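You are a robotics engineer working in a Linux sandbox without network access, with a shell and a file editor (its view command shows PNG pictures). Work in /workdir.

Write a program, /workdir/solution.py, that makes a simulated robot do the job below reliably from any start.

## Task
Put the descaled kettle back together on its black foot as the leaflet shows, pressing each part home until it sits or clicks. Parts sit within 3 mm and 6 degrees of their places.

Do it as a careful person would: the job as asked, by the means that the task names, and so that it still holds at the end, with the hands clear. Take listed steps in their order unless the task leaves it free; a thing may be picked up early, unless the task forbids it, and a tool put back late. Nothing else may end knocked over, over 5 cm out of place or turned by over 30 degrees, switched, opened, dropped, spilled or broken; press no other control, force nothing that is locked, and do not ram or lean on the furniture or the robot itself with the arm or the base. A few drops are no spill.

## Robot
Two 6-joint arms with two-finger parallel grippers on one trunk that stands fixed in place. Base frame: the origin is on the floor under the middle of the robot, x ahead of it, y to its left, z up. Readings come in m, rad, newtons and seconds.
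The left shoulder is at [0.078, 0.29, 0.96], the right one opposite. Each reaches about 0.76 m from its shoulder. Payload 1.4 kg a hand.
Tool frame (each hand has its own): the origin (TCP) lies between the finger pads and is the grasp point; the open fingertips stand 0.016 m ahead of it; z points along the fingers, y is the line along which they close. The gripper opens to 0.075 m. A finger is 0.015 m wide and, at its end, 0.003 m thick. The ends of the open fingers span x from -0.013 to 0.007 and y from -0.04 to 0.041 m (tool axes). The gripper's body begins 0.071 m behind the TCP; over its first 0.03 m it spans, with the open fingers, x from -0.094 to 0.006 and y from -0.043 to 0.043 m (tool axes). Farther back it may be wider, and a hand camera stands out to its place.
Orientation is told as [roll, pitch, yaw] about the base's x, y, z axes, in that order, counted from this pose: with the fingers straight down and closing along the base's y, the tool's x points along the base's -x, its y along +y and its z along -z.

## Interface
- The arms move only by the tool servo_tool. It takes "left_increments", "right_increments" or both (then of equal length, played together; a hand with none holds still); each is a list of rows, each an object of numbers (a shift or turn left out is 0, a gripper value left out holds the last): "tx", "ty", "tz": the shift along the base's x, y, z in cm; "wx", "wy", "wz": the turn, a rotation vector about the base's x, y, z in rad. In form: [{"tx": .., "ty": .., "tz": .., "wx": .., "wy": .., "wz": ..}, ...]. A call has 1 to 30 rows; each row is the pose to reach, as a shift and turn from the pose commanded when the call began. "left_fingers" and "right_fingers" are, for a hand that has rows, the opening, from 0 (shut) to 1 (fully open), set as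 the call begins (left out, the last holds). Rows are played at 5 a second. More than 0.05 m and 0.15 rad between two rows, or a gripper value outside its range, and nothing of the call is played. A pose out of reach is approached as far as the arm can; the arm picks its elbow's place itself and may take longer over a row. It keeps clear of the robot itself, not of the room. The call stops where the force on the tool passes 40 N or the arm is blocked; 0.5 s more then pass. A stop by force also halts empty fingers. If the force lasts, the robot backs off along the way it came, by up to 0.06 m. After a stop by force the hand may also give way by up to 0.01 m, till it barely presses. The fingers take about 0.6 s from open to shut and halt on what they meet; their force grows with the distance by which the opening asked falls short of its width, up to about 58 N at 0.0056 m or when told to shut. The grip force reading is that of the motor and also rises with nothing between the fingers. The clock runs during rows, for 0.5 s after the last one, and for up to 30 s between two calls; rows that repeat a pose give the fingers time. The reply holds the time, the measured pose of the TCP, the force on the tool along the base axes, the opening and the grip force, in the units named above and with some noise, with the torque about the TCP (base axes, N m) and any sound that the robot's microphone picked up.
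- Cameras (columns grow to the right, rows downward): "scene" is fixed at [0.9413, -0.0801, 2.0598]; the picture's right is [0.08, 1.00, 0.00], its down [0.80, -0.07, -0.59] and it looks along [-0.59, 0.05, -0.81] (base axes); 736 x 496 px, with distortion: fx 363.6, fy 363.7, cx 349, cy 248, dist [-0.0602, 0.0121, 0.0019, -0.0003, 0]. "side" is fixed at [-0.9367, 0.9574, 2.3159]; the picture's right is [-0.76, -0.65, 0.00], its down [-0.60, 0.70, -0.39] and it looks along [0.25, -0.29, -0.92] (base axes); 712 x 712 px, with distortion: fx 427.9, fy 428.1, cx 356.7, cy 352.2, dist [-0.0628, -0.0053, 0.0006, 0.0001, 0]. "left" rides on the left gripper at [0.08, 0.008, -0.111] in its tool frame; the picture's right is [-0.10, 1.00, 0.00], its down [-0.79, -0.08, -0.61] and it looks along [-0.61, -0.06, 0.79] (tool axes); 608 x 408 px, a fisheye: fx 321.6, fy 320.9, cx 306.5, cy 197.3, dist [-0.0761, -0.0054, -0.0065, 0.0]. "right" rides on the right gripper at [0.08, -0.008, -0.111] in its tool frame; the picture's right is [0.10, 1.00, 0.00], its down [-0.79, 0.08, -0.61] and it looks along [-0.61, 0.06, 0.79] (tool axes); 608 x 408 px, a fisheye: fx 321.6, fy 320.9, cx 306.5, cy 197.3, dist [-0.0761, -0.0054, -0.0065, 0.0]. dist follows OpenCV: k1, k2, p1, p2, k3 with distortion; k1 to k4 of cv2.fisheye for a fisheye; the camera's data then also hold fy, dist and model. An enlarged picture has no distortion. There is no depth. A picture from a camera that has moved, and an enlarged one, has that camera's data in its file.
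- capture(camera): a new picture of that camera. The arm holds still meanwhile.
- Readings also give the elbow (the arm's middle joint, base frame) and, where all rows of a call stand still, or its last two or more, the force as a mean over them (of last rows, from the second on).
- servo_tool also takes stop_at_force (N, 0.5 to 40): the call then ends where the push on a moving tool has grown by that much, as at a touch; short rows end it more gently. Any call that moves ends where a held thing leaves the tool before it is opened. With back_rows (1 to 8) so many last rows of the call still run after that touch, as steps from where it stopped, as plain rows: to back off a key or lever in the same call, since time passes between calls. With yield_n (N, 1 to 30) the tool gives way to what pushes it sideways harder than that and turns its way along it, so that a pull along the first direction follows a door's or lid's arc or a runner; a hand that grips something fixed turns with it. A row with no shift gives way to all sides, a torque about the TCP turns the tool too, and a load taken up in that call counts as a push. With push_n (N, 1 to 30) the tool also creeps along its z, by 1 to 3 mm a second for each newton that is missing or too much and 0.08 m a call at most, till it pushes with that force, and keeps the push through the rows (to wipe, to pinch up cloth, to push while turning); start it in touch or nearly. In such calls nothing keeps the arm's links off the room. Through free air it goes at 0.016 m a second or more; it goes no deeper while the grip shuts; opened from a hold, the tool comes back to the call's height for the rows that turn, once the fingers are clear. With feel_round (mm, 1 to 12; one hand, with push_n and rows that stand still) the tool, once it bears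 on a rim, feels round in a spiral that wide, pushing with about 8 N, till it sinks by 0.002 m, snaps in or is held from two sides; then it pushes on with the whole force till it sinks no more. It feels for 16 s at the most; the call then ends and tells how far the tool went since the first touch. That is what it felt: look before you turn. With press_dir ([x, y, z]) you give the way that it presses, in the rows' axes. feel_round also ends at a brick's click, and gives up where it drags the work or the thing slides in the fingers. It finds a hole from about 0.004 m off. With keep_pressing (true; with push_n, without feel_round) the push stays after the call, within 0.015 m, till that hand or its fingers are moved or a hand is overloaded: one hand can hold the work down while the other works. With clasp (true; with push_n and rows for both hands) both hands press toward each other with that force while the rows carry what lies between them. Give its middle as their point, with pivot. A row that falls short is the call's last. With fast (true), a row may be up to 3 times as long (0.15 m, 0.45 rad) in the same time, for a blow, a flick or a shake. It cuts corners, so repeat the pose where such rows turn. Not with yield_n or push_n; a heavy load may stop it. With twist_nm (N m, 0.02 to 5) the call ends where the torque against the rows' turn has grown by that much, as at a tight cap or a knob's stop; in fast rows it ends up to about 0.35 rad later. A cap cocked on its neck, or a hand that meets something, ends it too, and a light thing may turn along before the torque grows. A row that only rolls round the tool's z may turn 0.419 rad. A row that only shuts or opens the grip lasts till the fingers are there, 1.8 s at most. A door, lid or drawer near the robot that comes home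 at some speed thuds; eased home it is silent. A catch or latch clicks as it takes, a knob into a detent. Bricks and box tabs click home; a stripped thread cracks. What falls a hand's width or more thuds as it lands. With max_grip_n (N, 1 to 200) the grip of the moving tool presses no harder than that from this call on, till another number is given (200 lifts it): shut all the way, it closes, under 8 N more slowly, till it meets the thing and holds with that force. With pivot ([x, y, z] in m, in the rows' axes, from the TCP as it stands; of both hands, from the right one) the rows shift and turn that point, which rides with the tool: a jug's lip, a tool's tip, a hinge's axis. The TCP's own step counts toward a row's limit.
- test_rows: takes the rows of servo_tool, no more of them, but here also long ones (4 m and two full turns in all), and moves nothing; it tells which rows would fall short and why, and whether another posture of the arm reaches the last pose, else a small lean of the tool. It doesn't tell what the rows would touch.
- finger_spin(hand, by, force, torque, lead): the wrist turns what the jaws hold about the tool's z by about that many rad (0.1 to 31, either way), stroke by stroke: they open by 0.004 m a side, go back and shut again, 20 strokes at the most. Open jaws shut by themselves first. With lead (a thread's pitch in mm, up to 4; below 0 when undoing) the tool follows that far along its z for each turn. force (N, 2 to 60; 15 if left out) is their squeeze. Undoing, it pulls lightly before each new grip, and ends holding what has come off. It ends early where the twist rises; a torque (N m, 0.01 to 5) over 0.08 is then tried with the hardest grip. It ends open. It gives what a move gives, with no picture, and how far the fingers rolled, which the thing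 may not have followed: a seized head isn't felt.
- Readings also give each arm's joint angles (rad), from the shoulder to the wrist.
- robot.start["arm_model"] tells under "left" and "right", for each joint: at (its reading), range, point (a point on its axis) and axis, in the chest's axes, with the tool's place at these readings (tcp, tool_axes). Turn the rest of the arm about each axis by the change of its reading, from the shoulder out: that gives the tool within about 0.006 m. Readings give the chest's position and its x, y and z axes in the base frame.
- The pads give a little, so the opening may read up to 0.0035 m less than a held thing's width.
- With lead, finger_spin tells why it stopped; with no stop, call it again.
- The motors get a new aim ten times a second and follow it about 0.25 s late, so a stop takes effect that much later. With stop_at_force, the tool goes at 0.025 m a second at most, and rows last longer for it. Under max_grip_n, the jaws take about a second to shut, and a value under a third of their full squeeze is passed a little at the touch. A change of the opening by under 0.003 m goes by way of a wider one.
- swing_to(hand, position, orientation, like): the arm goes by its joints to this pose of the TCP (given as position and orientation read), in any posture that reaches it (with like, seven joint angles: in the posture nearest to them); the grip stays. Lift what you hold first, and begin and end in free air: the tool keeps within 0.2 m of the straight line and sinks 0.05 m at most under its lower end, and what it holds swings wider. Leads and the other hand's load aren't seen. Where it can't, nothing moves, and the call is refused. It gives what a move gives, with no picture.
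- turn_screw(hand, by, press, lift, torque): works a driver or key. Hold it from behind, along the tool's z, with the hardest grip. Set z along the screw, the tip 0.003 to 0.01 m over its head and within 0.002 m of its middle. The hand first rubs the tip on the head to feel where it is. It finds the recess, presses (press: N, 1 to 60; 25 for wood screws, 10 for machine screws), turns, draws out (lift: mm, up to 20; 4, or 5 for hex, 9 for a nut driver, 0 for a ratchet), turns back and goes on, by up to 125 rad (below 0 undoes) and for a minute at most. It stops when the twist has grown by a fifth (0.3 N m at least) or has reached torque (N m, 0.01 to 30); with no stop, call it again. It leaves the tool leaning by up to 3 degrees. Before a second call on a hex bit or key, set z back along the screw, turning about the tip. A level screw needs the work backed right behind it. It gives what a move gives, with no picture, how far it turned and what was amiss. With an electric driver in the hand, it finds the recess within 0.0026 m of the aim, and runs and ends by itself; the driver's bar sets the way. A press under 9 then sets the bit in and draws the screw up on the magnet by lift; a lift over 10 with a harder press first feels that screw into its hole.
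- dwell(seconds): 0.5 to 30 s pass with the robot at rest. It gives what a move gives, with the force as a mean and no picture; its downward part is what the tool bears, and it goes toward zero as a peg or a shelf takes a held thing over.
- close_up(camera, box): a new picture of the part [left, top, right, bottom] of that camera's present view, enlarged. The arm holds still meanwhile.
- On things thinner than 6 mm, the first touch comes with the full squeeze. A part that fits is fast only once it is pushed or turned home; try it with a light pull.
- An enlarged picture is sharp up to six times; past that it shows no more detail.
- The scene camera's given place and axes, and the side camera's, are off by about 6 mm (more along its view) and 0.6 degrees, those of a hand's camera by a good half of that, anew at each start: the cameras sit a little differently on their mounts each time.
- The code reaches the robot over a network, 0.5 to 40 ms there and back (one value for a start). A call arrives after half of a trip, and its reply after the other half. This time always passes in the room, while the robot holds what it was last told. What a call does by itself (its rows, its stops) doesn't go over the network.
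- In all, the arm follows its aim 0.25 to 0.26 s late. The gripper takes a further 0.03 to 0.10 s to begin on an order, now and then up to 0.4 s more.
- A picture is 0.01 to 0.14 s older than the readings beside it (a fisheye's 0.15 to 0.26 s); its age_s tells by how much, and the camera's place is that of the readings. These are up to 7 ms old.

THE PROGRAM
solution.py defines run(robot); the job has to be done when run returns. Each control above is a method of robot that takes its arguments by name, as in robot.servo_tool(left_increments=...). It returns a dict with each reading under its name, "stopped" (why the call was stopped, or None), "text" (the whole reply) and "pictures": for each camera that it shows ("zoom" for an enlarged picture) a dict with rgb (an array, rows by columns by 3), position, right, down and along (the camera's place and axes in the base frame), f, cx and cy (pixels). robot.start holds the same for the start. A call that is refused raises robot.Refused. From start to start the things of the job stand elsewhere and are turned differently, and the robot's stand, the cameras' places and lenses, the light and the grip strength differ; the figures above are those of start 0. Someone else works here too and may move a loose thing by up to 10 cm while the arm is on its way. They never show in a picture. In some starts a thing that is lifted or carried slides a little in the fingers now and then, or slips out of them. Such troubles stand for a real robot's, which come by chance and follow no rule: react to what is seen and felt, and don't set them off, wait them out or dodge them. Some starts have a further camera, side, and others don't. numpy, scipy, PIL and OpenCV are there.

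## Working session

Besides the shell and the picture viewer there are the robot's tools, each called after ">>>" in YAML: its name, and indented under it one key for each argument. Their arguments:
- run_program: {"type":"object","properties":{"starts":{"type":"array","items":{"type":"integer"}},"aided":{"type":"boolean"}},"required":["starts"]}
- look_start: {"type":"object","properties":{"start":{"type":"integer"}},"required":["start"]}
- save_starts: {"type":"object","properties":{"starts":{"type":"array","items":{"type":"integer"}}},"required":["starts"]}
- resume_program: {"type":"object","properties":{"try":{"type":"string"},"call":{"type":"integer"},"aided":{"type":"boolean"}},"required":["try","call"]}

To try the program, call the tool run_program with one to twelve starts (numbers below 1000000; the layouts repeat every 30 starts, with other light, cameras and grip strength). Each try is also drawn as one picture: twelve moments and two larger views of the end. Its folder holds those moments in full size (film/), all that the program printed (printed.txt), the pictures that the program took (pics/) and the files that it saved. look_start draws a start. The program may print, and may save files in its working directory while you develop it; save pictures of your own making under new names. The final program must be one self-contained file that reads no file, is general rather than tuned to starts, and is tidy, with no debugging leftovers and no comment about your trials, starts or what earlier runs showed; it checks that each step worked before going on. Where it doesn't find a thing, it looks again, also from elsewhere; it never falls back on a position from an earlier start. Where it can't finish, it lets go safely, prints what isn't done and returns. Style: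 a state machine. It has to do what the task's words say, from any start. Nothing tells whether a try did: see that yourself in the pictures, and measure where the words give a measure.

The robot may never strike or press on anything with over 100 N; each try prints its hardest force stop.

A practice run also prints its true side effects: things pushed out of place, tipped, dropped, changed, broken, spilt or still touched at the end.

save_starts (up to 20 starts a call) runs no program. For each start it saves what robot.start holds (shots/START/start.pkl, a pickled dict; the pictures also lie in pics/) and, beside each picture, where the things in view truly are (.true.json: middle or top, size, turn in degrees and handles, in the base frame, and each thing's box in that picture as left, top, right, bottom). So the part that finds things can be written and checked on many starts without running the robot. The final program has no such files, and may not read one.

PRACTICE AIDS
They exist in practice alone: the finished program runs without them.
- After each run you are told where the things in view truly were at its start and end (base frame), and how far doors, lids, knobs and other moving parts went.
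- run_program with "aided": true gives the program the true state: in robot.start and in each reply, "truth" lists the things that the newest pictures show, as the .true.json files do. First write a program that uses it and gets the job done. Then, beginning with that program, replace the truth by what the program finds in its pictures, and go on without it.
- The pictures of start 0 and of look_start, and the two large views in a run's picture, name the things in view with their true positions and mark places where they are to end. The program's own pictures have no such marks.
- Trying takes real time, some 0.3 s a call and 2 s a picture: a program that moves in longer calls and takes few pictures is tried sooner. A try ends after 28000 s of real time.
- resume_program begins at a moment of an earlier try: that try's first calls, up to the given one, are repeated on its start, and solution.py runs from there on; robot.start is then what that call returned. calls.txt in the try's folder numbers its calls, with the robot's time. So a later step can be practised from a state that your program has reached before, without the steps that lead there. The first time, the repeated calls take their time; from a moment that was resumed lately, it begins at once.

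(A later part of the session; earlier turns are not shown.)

View /tmp/a.png

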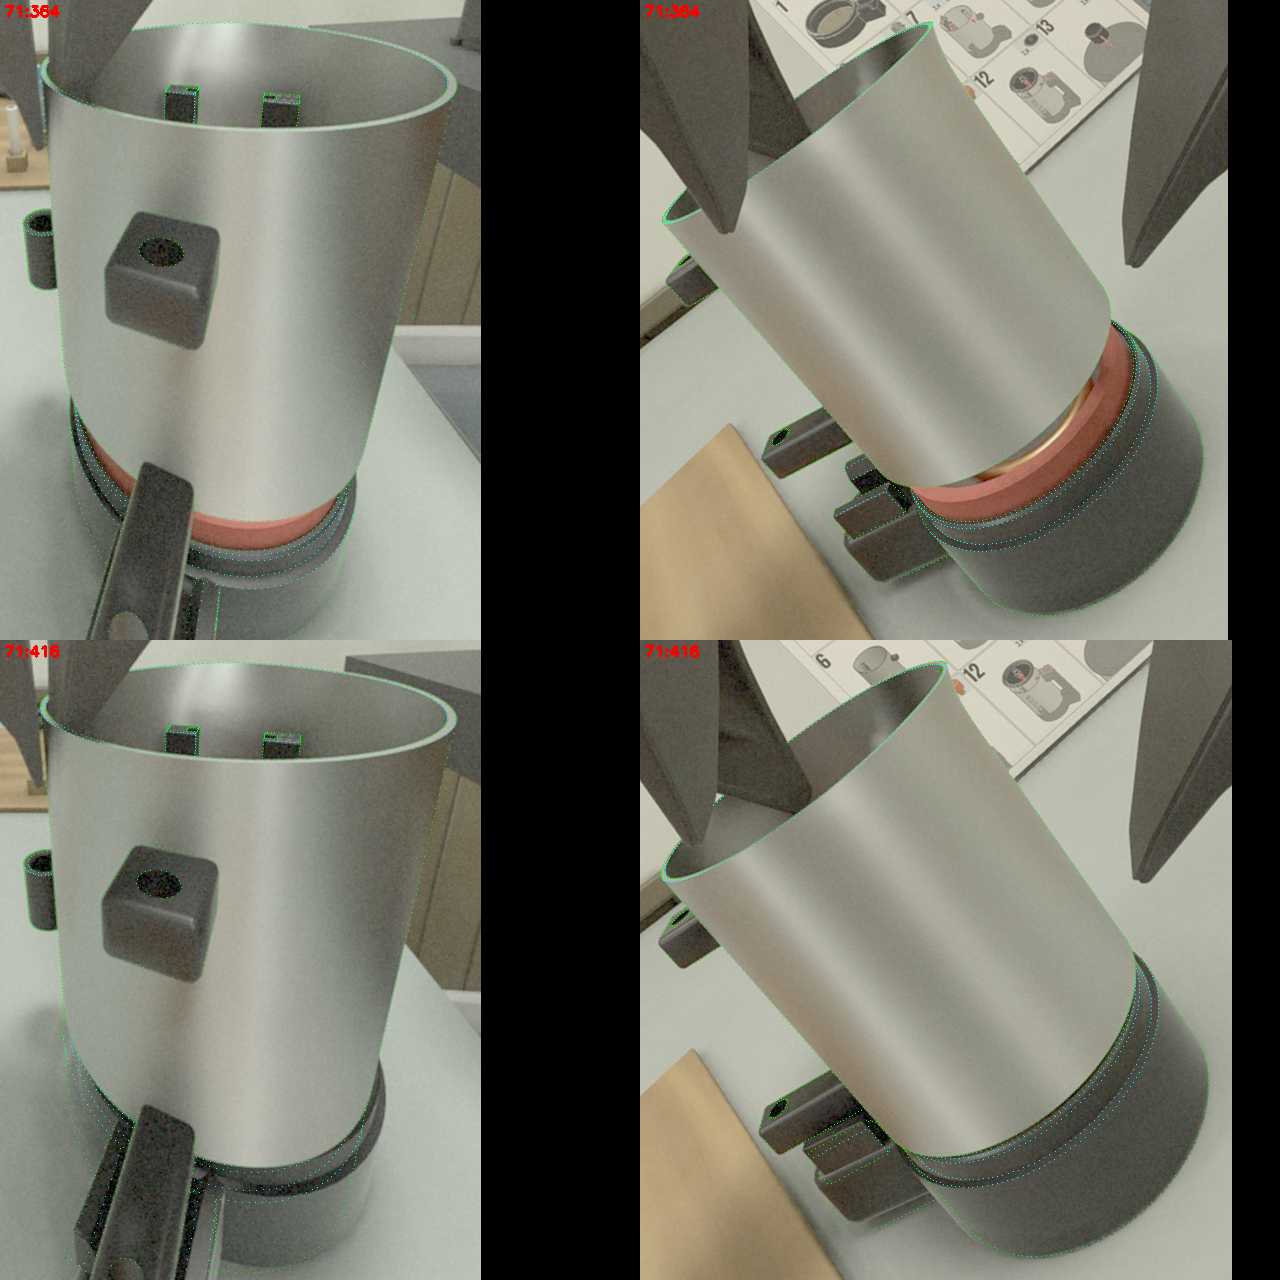

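```bash
cd /workdir && wc -l src/*.py && cat src/m_skills.py
```

```text
   207 src/a_base.py
    54 src/b_camera.py
   228 src/c_shape.py
    55 src/d_paint.py
   304 src/e_fit.py
   320 src/f_parts.py
   314 src/g_arm.py
   318 src/h_bench.py
   231 src/i_survey.py
   118 src/j_room.py
   280 src/k_plan.py
   173 src/l_eyes.py
   490 src/m_skills.py
   138 src/n_seek.py
   184 src/o_job.py
   145 src/y_dev.py
  3559 total


# ------------------------------------------------------------------ skills

def route_to(bench, arm, q, width=None):
    riders = [hand_balls(arm.width if width is None else width)]
    riders += [load_balls(body.shape, inv(arm.tool.T) @ body.T) for body in bench.known if arm.tool in body.line()]
    return Room(bench, arm).route(q, np.vstack(riders))


def travel(bench, arm, q, width=None):
    """Take an arm, with what it holds, to a posture by a free way."""
    corners = route_to(bench, arm, q, width)
    if corners is None:
        raise Awkward(f"there is no free way for the {arm.name} arm")
    arm.sweep(corners, width)


def reach(bench, arm, T, width=None):
    travel(bench, arm, arm.within_limits(arm.solve(T)[0]), width)


def park(bench, arm):
    if norm(arm.q - arm.parked) > 0.15:
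        travel(bench, arm, arm.parked)


def take_vantage(bench, worker, tools, part, T):
    """Bring the other hand to where it sees a part well; tells whether it got there."""
    helper = bench.other(worker)
    for q in itertools.islice(vantages(bench, worker, tools, part, T), 4):
        corners = route_to(bench, helper, q, WIDEST)
        if corners:
            helper.sweep(corners, WIDEST)
            return True
    return False


def check_grip(arm):
    if arm.held and arm.width < EMPTY:
        raise Lost(arm.held)


def push_at(bench, point, force):
    """A push down on a point of the kettle; beyond the foot's edge it leans inward, so as not to tip the kettle."""
    out = (point - bench.foot.T[:3, 3]) * (1, 1, 0)
    return -force * (EZ + unit(out) * np.interp(norm(out), (0.057, 0.085), (0, 0.2)))


class Watch:
    """Both hands' view of a part and of the kettle while the part is put in."""

    def __init__(self, bench, arm, part):
        self.bench, self.arm, self.part = bench, arm, part
        self.arms, self.support, self.snaps = [arm], np.full(2, 0.8), bench.heard("snap")

    def call_helper(self, tools, T):
        if take_vantage(self.bench, self.arm, tools, self.part, T):
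            self.arms = [self.arm, self.bench.other(self.arm)]

    def _jolted(self, mm):
        return {self.bench.foot: (self.bench.foot.local, doubt((mm, mm, 0.3), (0.1, 0.1, mm)))}

    def _long_shots(self, look, loosened):
        for guess in look.realignments(self.part.host.line(), [self.part] * bool(self.arm.held) + self.arm.fingers):
            yield self._jolted(8) | loosened | guess
        for slip in look.slips(self.part) if self.arm.held else ():
            yield self._jolted(3) | slip

    def _mind_heading(self, look, before):
        """Only its spur shows which way the filled foot faces: go by it only when it matters, and then try each heading."""
        foot, T = self.bench.foot, self.bench.foot.local

        def worth(turn):
            foot.local = T @ upright(yaw=turn)
            return score([Match(picture, foot, self.bench.screens, 0.8 * MM) for picture in look.pictures]) - 0.012 * bool(turn)

        if self.part.kind.turns == Kind.ROUND:
            foot.local = T @ upright(yaw=before - heading(T))
        elif self.part.kind.turns == 1 and self.arm.held:
            foot.local = T @ upright(yaw=max(np.arange(-10, 11) * DEG, key=worth))

    def see(self, unrest):
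        """Measure the part against its seat; the unrest is how far (mm) things may well have moved since last seen."""
        bench, part, foot, hosts = self.bench, self.part, self.bench.foot, self.part.host.line()
        check_grip(self.arm)
        seat, facing = Frame(part.goal, shape=part.shape), heading(foot.T)
        look = Look(bench, self.arms, np.vstack([around(part, 0.012), around(seat, 0.012), around(part.host, 0.01)]))
        foot.covariance = foot.covariance + doubt((unrest, unrest, 0.02), (0.01, 0.01, unrest))
        for host in hosts[:-1]:
            host.local, host.covariance = blend(host.seat_near(), host.local, 0.6), doubt(0.35, (0.3, 0.3, 1))
        if self.arm.held:
            part.covariance = part.covariance + slide_doubt(part, 0.3, 0.6)
            guesses = [{part: (part.local, slide_doubt(part, 4, 8))}]
        else:
            guesses = [{part: (part.local, doubt(5, 8))}, {part: (part.seat_near(), doubt((0.5, 0.5, 1), 1.5))}]
            part.local = blend(shifted(part.seat_near(), EZ * part.miss()[0][2]), part.local, 0.5)
            part.covariance = doubt((0.6, 0.6, 2), (1.5, 1.5, 2.5))
        look.fit([part] + hosts, [part] + hosts, [self._jolted(3) | guess for guess in guesses])
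        support = np.array([look.least_verdict([part]), look.least_verdict(hosts)])
        if (support < 0.8 * self.support).any():
            look.consider(self._long_shots(look, guesses[-1]))
            support = np.array([look.least_verdict([part]), look.least_verdict(hosts)])
        self.support = support
        if part.host is foot:
            self._mind_heading(look, facing)
        if support[1] < 0.85 * Look.SEEN:
            raise Lost(foot)
        if look.verdict(part) < Look.SEEN and not part.seated:
            raise Lost(part)


class Handling:
    """One part's move by one arm: take it up, then set it down or fit it."""

    GRIP = 35
    PUSHES = (3, 6)

    def __init__(self, bench, part, move):
        self.bench, self.part, self.move, self.arm = bench, part, move, move.arm
        self.hold, self.watch, self.verdict = move.grasp.tool, Watch(bench, move.arm, part), 1.0

    def _tool_for(self, T, height=0.0):
        return shifted(T @ inv(self.part.local), EZ * height)

    def _see_around(self):
        """A wide look, which places the hand among the boards and the other parts."""
        bench, part = self.bench, self.part
        look = Look(bench, [self.arm])
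        others = [body for body in bench.lying if body is not part and norm(body.middle - part.middle) < 0.2]
        part.covariance = into(part.T, doubt((2, 2, 0.7), (2, 2, 3)))
        before = part.T
        look.fit([part] + others + bench.boards, [part], [{part: (before, into(before, doubt((8, 8, 1), (3, 3, 15))))}])
        if look.verdict(part) < Survey.SURE:
            look.consider(look.shoves(part, [part], 0.1))
            look.consider(look.tumbles(part))
        if look.verdict(part) < 0.45:
            part.local = before if norm(gap(before, part.T)[0]) > 0.012 else part.T
            self._see_lying(np.interp(look.verdict(part), (0.2, 0.35), (0.45, Look.SEEN)))
        part.local = part.kind.nearest(part.T, before)

    def _see_lying(self, needed=Look.SEEN):
        part, before = self.part, self.part.T
        look = Look(self.bench, [self.arm], around(part, 0.012))
        part.covariance = into(before, doubt((1, 1, 0.5), (0.6, 0.6, 2)))
        look.fit([part], [part])
        if look.verdict(part) < Survey.SURE:
            look.consider([{part: (part.local, doubt(4, 12))}] + look.tumbles(part))
        self.verdict = look.verdict(part)
        if self.verdict < needed:
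            part.local = before
            raise Lost(part)
        part.local = part.kind.nearest(part.T, before)
        return look

    def _see_held(self):
        part = self.part
        check_grip(self.arm)
        look = Look(self.bench, [self.arm], around(part, 0.014))
        look.fit([part], [part], [{part: (part.local, slide_doubt(part, 4, 8))}])
        if look.verdict(part) < max(0.9 * self.verdict, 0.45):
            look.consider(look.slips(part))
        self.verdict = look.verdict(part)
        if self.verdict < Look.SEEN:
            raise Lost(part)
        self._check_hold()

    def _check_place(self, tool, mm, degrees):
        """Make sure that the part still lies much as it did when a tool pose was chosen for it."""
        shift, turn = gap(tool, self.part.T @ self.hold)
        if norm(shift) > mm * MM or norm(turn) > degrees * DEG:
            raise Setback(f"the {self.part.name} lies otherwise than was thought")

    def take(self):
        arm, part, stop = self.arm, self.part, self.move.source
        part.hang(None, stop.part)
        part.pushed = False
        park(self.bench, self.bench.other(arm))
        reach(self.bench, arm, shifted(stop.tool, stop.way_off), stop.opening)
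        self._see_around()
        if len(part.kind.twins) == 1:
            settle_twins(self._see_lying().pictures, part, self.bench.screens)
        self._check_place(stop.tool, 7, 12)
        arm.settle(shifted(part.T @ self.hold, 0.8 * stop.way_off), (1.2, 3, 1.5, 1.5))
        planned = part.T @ self.hold
        arm.glide(planned, 6 * MM)
        try:
            self._see_lying()
            self._check_place(planned, 5, 9)
            arm.settle(part.T @ self.hold, (0.9, 0.9, 1.5, 1.5))
            arm.set_fingers(0.0, max_grip_n=self.GRIP)
            arm.set_fingers(None)
            if arm.width < EMPTY or abs(arm.width + MM - self.move.grasp.width) > 3 * MM:
                raise Lost(part)
        except Setback:
            self._let_go(stop)
            raise
        part.local = nudged(np.eye(4), offset(arm.tool.T, part.T @ self.hold) * (1, 0, 1, 0, 1, 0)) @ inv(self.hold)
        part.parent, part.covariance, arm.held = arm.tool, slide_doubt(part, 1, 2.5), part
        arm.lag.forget(1)
        arm.glide(shifted(arm.tool.T, EZ * stop.rise), 8 * MM)
        self._see_held()

    def _check_hold(self):
        """Make sure that the part is still held much as the move was planned."""
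        shift, turn = gap(self.hold, inv(self.part.local))
        if norm(shift) > 4 * MM or norm(turn) > 9 * DEG:
            raise Setback(f"the {self.part.name} has slid in the fingers")

    def _let_go(self, stop):
        self.arm.held = None
        self.arm.set_fingers(stop.opening)
        self.arm.glide(shifted(self.arm.tool.T, stop.way_off), 8 * MM)

    def set_down(self):
        arm, part, stop = self.arm, self.part, self.move.target
        reach(self.bench, arm, self._tool_for(stop.part, stop.rise))
        self._see_held()
        arm.settle(self._tool_for(stop.part, 6 * MM), (2, 2, 1, 3))
        arm.bear(self._tool_for(stop.part, -MM), -EZ, carry(part.local, part.kind.centre))
        if part.T[2, 3] > stop.part[2, 3] + MM:
            arm.relax()
        part.hang(None, self.bench.rest_of(part.kind, part.T, 42))
        self._let_go(stop)
        self._see_around()

    def _over_seat(self, height):
        return self._tool_for(self.part.goal_near(self.move.target.tool @ self.part.local), height)

    def _see(self, unrest):
        self.watch.see(unrest)
        self._check_hold()

    def bring(self):
        arm, part, stop, kind = self.arm, self.part, self.move.target, self.part.kind
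        reach(self.bench, arm, self._over_seat(kind.approach))
        tools = [self._over_seat(kind.approach - 0.01), arm.tool.T, stop.tool, shifted(stop.tool, stop.way_off)]
        self.watch.call_helper(tools, tools[0] @ part.local)
        self._see(1.5)

    def _line_up(self, aside):
        arm, part, kind = self.arm, self.part, self.part.kind
        for _ in range(4):
            arm.settle(shifted(self._over_seat(kind.entry + 3.5 * MM), aside), (0.4, 1.3, kind.askew / 2, 0.4), part.local[:3, 3])
            self._see(0.3)
            shift, turn = part.miss()
            if norm((shift - aside)[:2]) < 0.6 * MM and norm(turn / (kind.askew, kind.askew, 1.2)) < DEG:
                break

    def _enter(self, lowest):
        """Lower the part gently into the mouth of its seat; where it lands on the rim, sway it, then try a little to each side."""
        arm, part = self.arm, self.part
        inward = math.atan2(*(arm.chain.points[0] - part.goal[:3, 3])[1::-1])
        asides = spokes(inward + np.arange(-1, 6) * 0.8 * math.pi) * np.array([0, 0.7, 0.9, 0.9, 1.1, 1.1, 1.5])[:, None] * MM
        for aside in asides[:None if len(self.watch.arms) > 1 else 3]:
            self._line_up(aside)
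            arm.bear(shifted(self._over_seat(max(part.kind.entry - 7.5 * MM, lowest)), aside), np.zeros(3), part.local[:3, 3])
            self.watch.see(0.6)
            if not part.entered and part.within(part.kind.entry + 2 * MM, 4 * MM, 5):
                arm.sway(shifted(self._over_seat(part.miss()[0][2] - 1.5 * MM), aside), part.local[:3, 3])
                self.watch.see(1)
            if part.entered:
                return
            arm.withdraw(EZ * (part.kind.entry + 4 * MM - part.miss()[0][2]))
            self._see(1)
            if Room(self.bench, arm).clearance(arm.solve(self._over_seat(part.kind.inside - MM))[0], hand_balls(arm.width)) < MM:
                break
        raise Awkward(f"the {part.name} does not go in")

    def put_in(self):
        """Bring the part into its seat, push it lightly if the hand can follow it that far, and let go.

        A part on another with a catch is let go before it clicks, as a click in the hand may jerk that catch open.
        """
        bench, arm, part, stop = self.bench, self.arm, self.part, self.move.target
        drop = part.kind.approach - stop.rise
        lowest = drop if drop > 5 * MM else 2.5 * MM if part.kind.catch and part.host.kind.catch else 0.0
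        try:
            self._enter(lowest)
        except Setback:
            arm.withdraw(EZ * max(part.kind.approach - part.miss()[0][2], MM))
            raise
        to_go = part.miss()[0][2] - lowest
        for force in [1.2 * (to_go > 2.5 * MM)] * bool(to_go > MM or lowest == drop) if lowest else self.PUSHES:
            arm.bear(self._over_seat(lowest), push_at(bench, part.goal[:3, 3], force), part.local[:3, 3])
            part.pushed = not lowest
            if part.kind.catch and bench.open_catches(part) <= 0:
                break
        arm.relax()
        shift = part.miss()[0]
        part.hang(part.host, shifted(part.goal_near(part.T), EZ * max(shift[2], 0)))
        self._let_go(stop)


FINGERTIP = np.array([0, 0, 16.5]) * MM
HOVER = 0.022


def fingertip_poses(spot, leans):
    """Tool poses, upright or at some leans (degrees), that put the shut fingertips on a spot."""
    tilts = [np.zeros(3)] + [way * lean * DEG for lean in leans for way in spokes(np.arange(8) * math.pi / 4)]
    turns = [rot(tilt) @ rot(EZ * yaw) @ FINGERS_DOWN for tilt in tilts for yaw in np.arange(0, 360, 15) * DEG]
    return np.array([pose(R, spot - R @ FINGERTIP) for R in turns])


def pokes(bench, arm, spot, partner, shunned=np.zeros(3)):
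    """Tool poses and postures in which an arm can press on a spot, best first; the hand keeps back from one side."""
    tools = fingertip_poses(spot, (12, 25))
    joints, margins = arm.solve(shifted(tools, EZ * 6 * MM))
    room = Room(bench, arm, partner=[partner])
    costs = 0.4 * np.linalg.norm(joints - arm.q, axis=1) + 24 * (1 + tools[:, 2, 2]) + 2 * np.exp(-margins / 0.15)
    for i in np.argsort(costs + 40 * (carry_each(tools, ROUGH_HAND[:, :3]) @ shunned).max(1)):
        if margins[i] > 0.07 and room.clearance(joints[i], hand_balls(0.0)) > 3 * MM:
            yield tools[i], joints[i]


def hover(bench, arm, T):
    """Bring the shut fingers over a place where they are to press."""
    above = shifted(T, EZ * HOVER)
    if route_to(bench, arm, arm.solve(above)[0], 0.0) is None:
        park(bench, bench.other(arm))
    reach(bench, arm, above, 0.0)


def lowest_edge(T):
    """From the middle of the shut fingertips to where they first meet a level top."""
    return -T[:3, :3] @ (np.clip(T[2, :3] / 0.1, -1, 1) * (5.5, 2.4, 0) * MM)


def push_down(arm, T, depth, force):
    arm.settle(shifted(T, EZ * 4 * MM), (1, 2, 2, 3), FINGERTIP)
    arm.bear(shifted(T, -EZ * depth), force, FINGERTIP)


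@contextmanager
def steadied(bench, spot):
    """Hold the kettle's other side down, if a push on a spot would tip it; gives the arms that are free to push."""
    out = (spot - bench.foot.T[:3, 3]) * (1, 1, 0)
    worker, helper = sorted(bench.arms, key=lambda arm: -arm.side * out[1])
    if norm(out) > 0.06:
        top = [part for part in bench.parts if part.seated and part.kind.name in ("jug", "lid")][-1]
        rest = min(carry(top.T, top.kind.spots), key=lambda rest: rest @ (unit(out) - 0.2 * helper.side * EY))
        for T, q in itertools.islice(pokes(bench, helper, rest, worker.parked, unit(out)), 6):
            if any(pokes(bench, worker, spot, q)):
                relative = inv(top.T) @ T
                hover(bench, helper, T)
                Look(bench, [helper], around(top, 0.012)).fit(top.line(), [bench.foot])
                try:
                    push_down(helper, top.T @ relative, 0.0, -8 * EZ)
                    yield [worker]
                finally:
                    helper.withdraw(EZ * HOVER)
                return
    yield bench.arms


class Pressing:
    """Presses a part that stands in its seat home, no harder than it takes."""

    # The push (N) for a part with no catch, how later pushes grow, and the most that the kettle bears unsteadied.
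    PLAIN, MORE, LIGHT = 7, np.array([0, 2.5, 5.5, 9]), 6.6

    def __init__(self, bench, part, watch=None):
        self.bench, self.part, self.watch = bench, part, watch
        self.snaps = watch.snaps if watch else bench.heard("snap")

    def _see(self):
        part = self.part
        self.watch.see(1.5)
        if part.kind.catch and self.sits:
            part.local = blend(part.seat_near(), part.local, 0.2)
        if not part.entered:
            raise Setback(f"the {part.name} is not in its seat")

    @property
    def sits(self):
        if self.part.kind.catch:
            return self.bench.open_catches(self.part) <= 0
        return self.part.pushed and self.part.within(MM, 2 * MM, 3.5)

    def _poke(self, arms, spot, force):
        """Press with the shut fingertips; tells whether they could reach the spot."""
        bench, part = self.bench, self.part
        point = carry(part.T, spot)
        for arm in sorted(arms, key=lambda arm: norm(arm.tool.T[:3, 3] - point)):
            other = bench.other(arm)
            for T, _ in pokes(bench, arm, point, other.parked if other in arms else other.q):
                if not self.watch or arm.width > EMPTY or arm.distance(arm.q, arm.solve(shifted(T, EZ * HOVER))[0]) > 8 * MM:
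                    hover(bench, arm, T)
                    self.watch = Watch(bench, arm, part)
                    self._see()
                T = shifted(T, carry(part.T, spot) - point - lowest_edge(T) * (len(part.kind.spots) == 1))
                push_down(arm, T, np.clip(part.miss()[0][2], 0, 0.02), push_at(bench, point, force) if other in arms else -force * EZ)
                arm.withdraw(EZ * (T[2, 3] + HOVER - arm.tool.T[2, 3]))
                return True
        return False

    def _pinch(self, force):
        """Push a part that others cover by holding it lightly at its sides."""
        bench, part = self.bench, self.part
        rooms = [Room(bench, arm, [body for body in bench.lying if body is not part], [bench.other(arm).parked]) for arm in bench.arms]
        station = Station(rooms, part.kind, part.kind.variants(part.T), 0.0, Planner.TAKING)
        move = best_move(station, station, 20)
        if not move:
            raise Setback(f"no finger can reach the {part.name}")
        arm, hold, stop = move.arm, inv(part.T) @ move.source.tool, move.source
        park(bench, bench.other(arm))
        reach(bench, arm, shifted(stop.tool, stop.way_off), stop.opening)
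        self.watch = Watch(bench, arm, part)
        for share in (0.8, 0):
            self._see()
            arm.settle(shifted(part.T @ hold, share * stop.way_off), (0.9, 1.5, 1.5, 1.5))
        arm.set_fingers(0.0, max_grip_n=12)
        arm.set_fingers(None)
        arm.bear(shifted(arm.tool.T, -EZ * MM), push_at(bench, part.middle, force), PINCH)
        arm.relax()
        arm.set_fingers(stop.opening)
        arm.glide(shifted(arm.tool.T, stop.way_off), 8 * MM)

    def _press(self, arms, force):
        """Press where the part stands highest and, if need be, lowest; tells whether that is enough.

        After a click, it is more likely another catch that is open.
        """
        part, clicked = self.part, self.bench.heard("snap") > self.snaps
        spots = sorted(part.kind.spots, key=lambda spot: -carry(part.T, spot)[2])
        for order in (spots, spots[::-1])[:len(spots)]:
            if not any(self._poke(arms, spot, force) for spot in order):
                self._pinch(min(force, self.LIGHT))
            part.pushed = True
            self._see()
            if self.sits:
                return True
        return clicked

    def run(self, rounds=None):
        if self.watch:
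            self._see()
        forces = (self.part.kind.catch or self.PLAIN) + self.MORE[:rounds]
        light, firm = forces[forces < self.LIGHT], forces[forces > self.LIGHT]
        if not (self.watch and self.sits) and not any(self._press(self.bench.arms, force) for force in light) and len(firm):
            with steadied(self.bench, carry(self.part.T, self.part.kind.spots[0])) as arms:
                any(self._press(arms, force) for force in firm)


def nudge(bench, part, length=0.035):
    """Shove a part that no grasp can take toward where it lies freer and in easier reach."""
    skin, others = carry(part.T, part.shape.skin), [body for body in bench.lying if body is not part]
    middle = np.r_[carry(part.T, part.kind.centre)[:2], bench.ground(skin).max() + 5 * MM]
    rooms, choices = {}, []
    for arm in bench.arms:
        rooms[arm] = [Room(bench, arm, bodies, [bench.other(arm).parked]) for bodies in (others + [part], others)]
        for way in spokes(np.arange(12) * math.pi / 6):
            moved = skin[::4] + way * length
            if bench.in_zone(moved, 0.01).all() and bench.ground(moved).max() < middle[2]:
                cost = abs(norm((moved.mean(0) - arm.chain.points[0])[:2]) - 0.38) - min(rooms[arm][1].coarse.query(moved)[0].min(), 0.03)
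                tools = fingertip_poses(middle + way * (((skin - middle) @ way).min() - 0.01), (20, 35, 50))
                joints, margins = arm.solve(np.array([shifted(tools, way * step) for step in np.linspace(0, length + 0.01, 4)]))
                choices += [(cost + 0.03 * tools[i, 2, 2], arm, joints[:, i]) for i in np.flatnonzero(margins.min(0) > 0.07)]
    for _, arm, path in sorted(choices, key=lambda choice: choice[0]):
        if all(room.clearance(q, hand_balls(0.0)).min() > 2 * MM for room, q in zip(rooms[arm], (path[:1], path))):
            park(bench, bench.other(arm))
            travel(bench, arm, arm.displaced(path[0], EZ * HOVER), 0.0)
            Look(bench, [arm]).fit(bench.fixtures, [])
            arm.settle(arm.pose_at(path[0]), (2, 1, 3, 3), FINGERTIP)
            arm.bear(arm.pose_at(path[-1]), np.zeros(3), FINGERTIP, 6 * MM)
            arm.sweep([path[-2], arm.displaced(path[-2], EZ * 0.04)])
            return
    raise Setback(f"the {part.name} can be neither taken nor shoved")


def unload(bench, arm):
    """Put down, by feel, a part that may hang anyhow in the fingers."""
    part, move = arm.held, Planner(bench, arm.held).aside().move
    if move:
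        T = move.target.tool
    else:
        spots = np.array(list(itertools.product(np.arange(0.3, 0.5, 0.02), arm.side * np.arange(0.1, 0.5, 0.02), [0.0])))
        spots = spots[bench.in_zone(spots, part.shape.radius + 0.02)]
        spot = spots[cKDTree(Room(bench, arm).coarse.data[:, :2]).query(spots[:, :2])[0].argmax()]
        T = pose(FINGERS_DOWN, spot + EZ * (bench.ground(spot) + FINGERTIP[2] + 3 * MM))
    hang = np.linalg.norm(carry(part.local, part.shape.skin), axis=1).max()
    lowest, highest = TABLE_TOP + hang + 0.02, TABLE_TOP + hang + 0.19
    for q, height in ((arm.q, highest), (arm.solve(T)[0], highest), (arm.solve(T)[0], lowest)):
        travel(bench, arm, arm.displaced(q, EZ * max(height - arm.pose_at(q)[2, 3], 0.01)))
    arm.touch_down(T)
    part.hang(None)
    arm.held = None
    arm.set_fingers(arm.width + 0.012)
    arm.withdraw(-0.04 * arm.tool.T[:3, 2])
```

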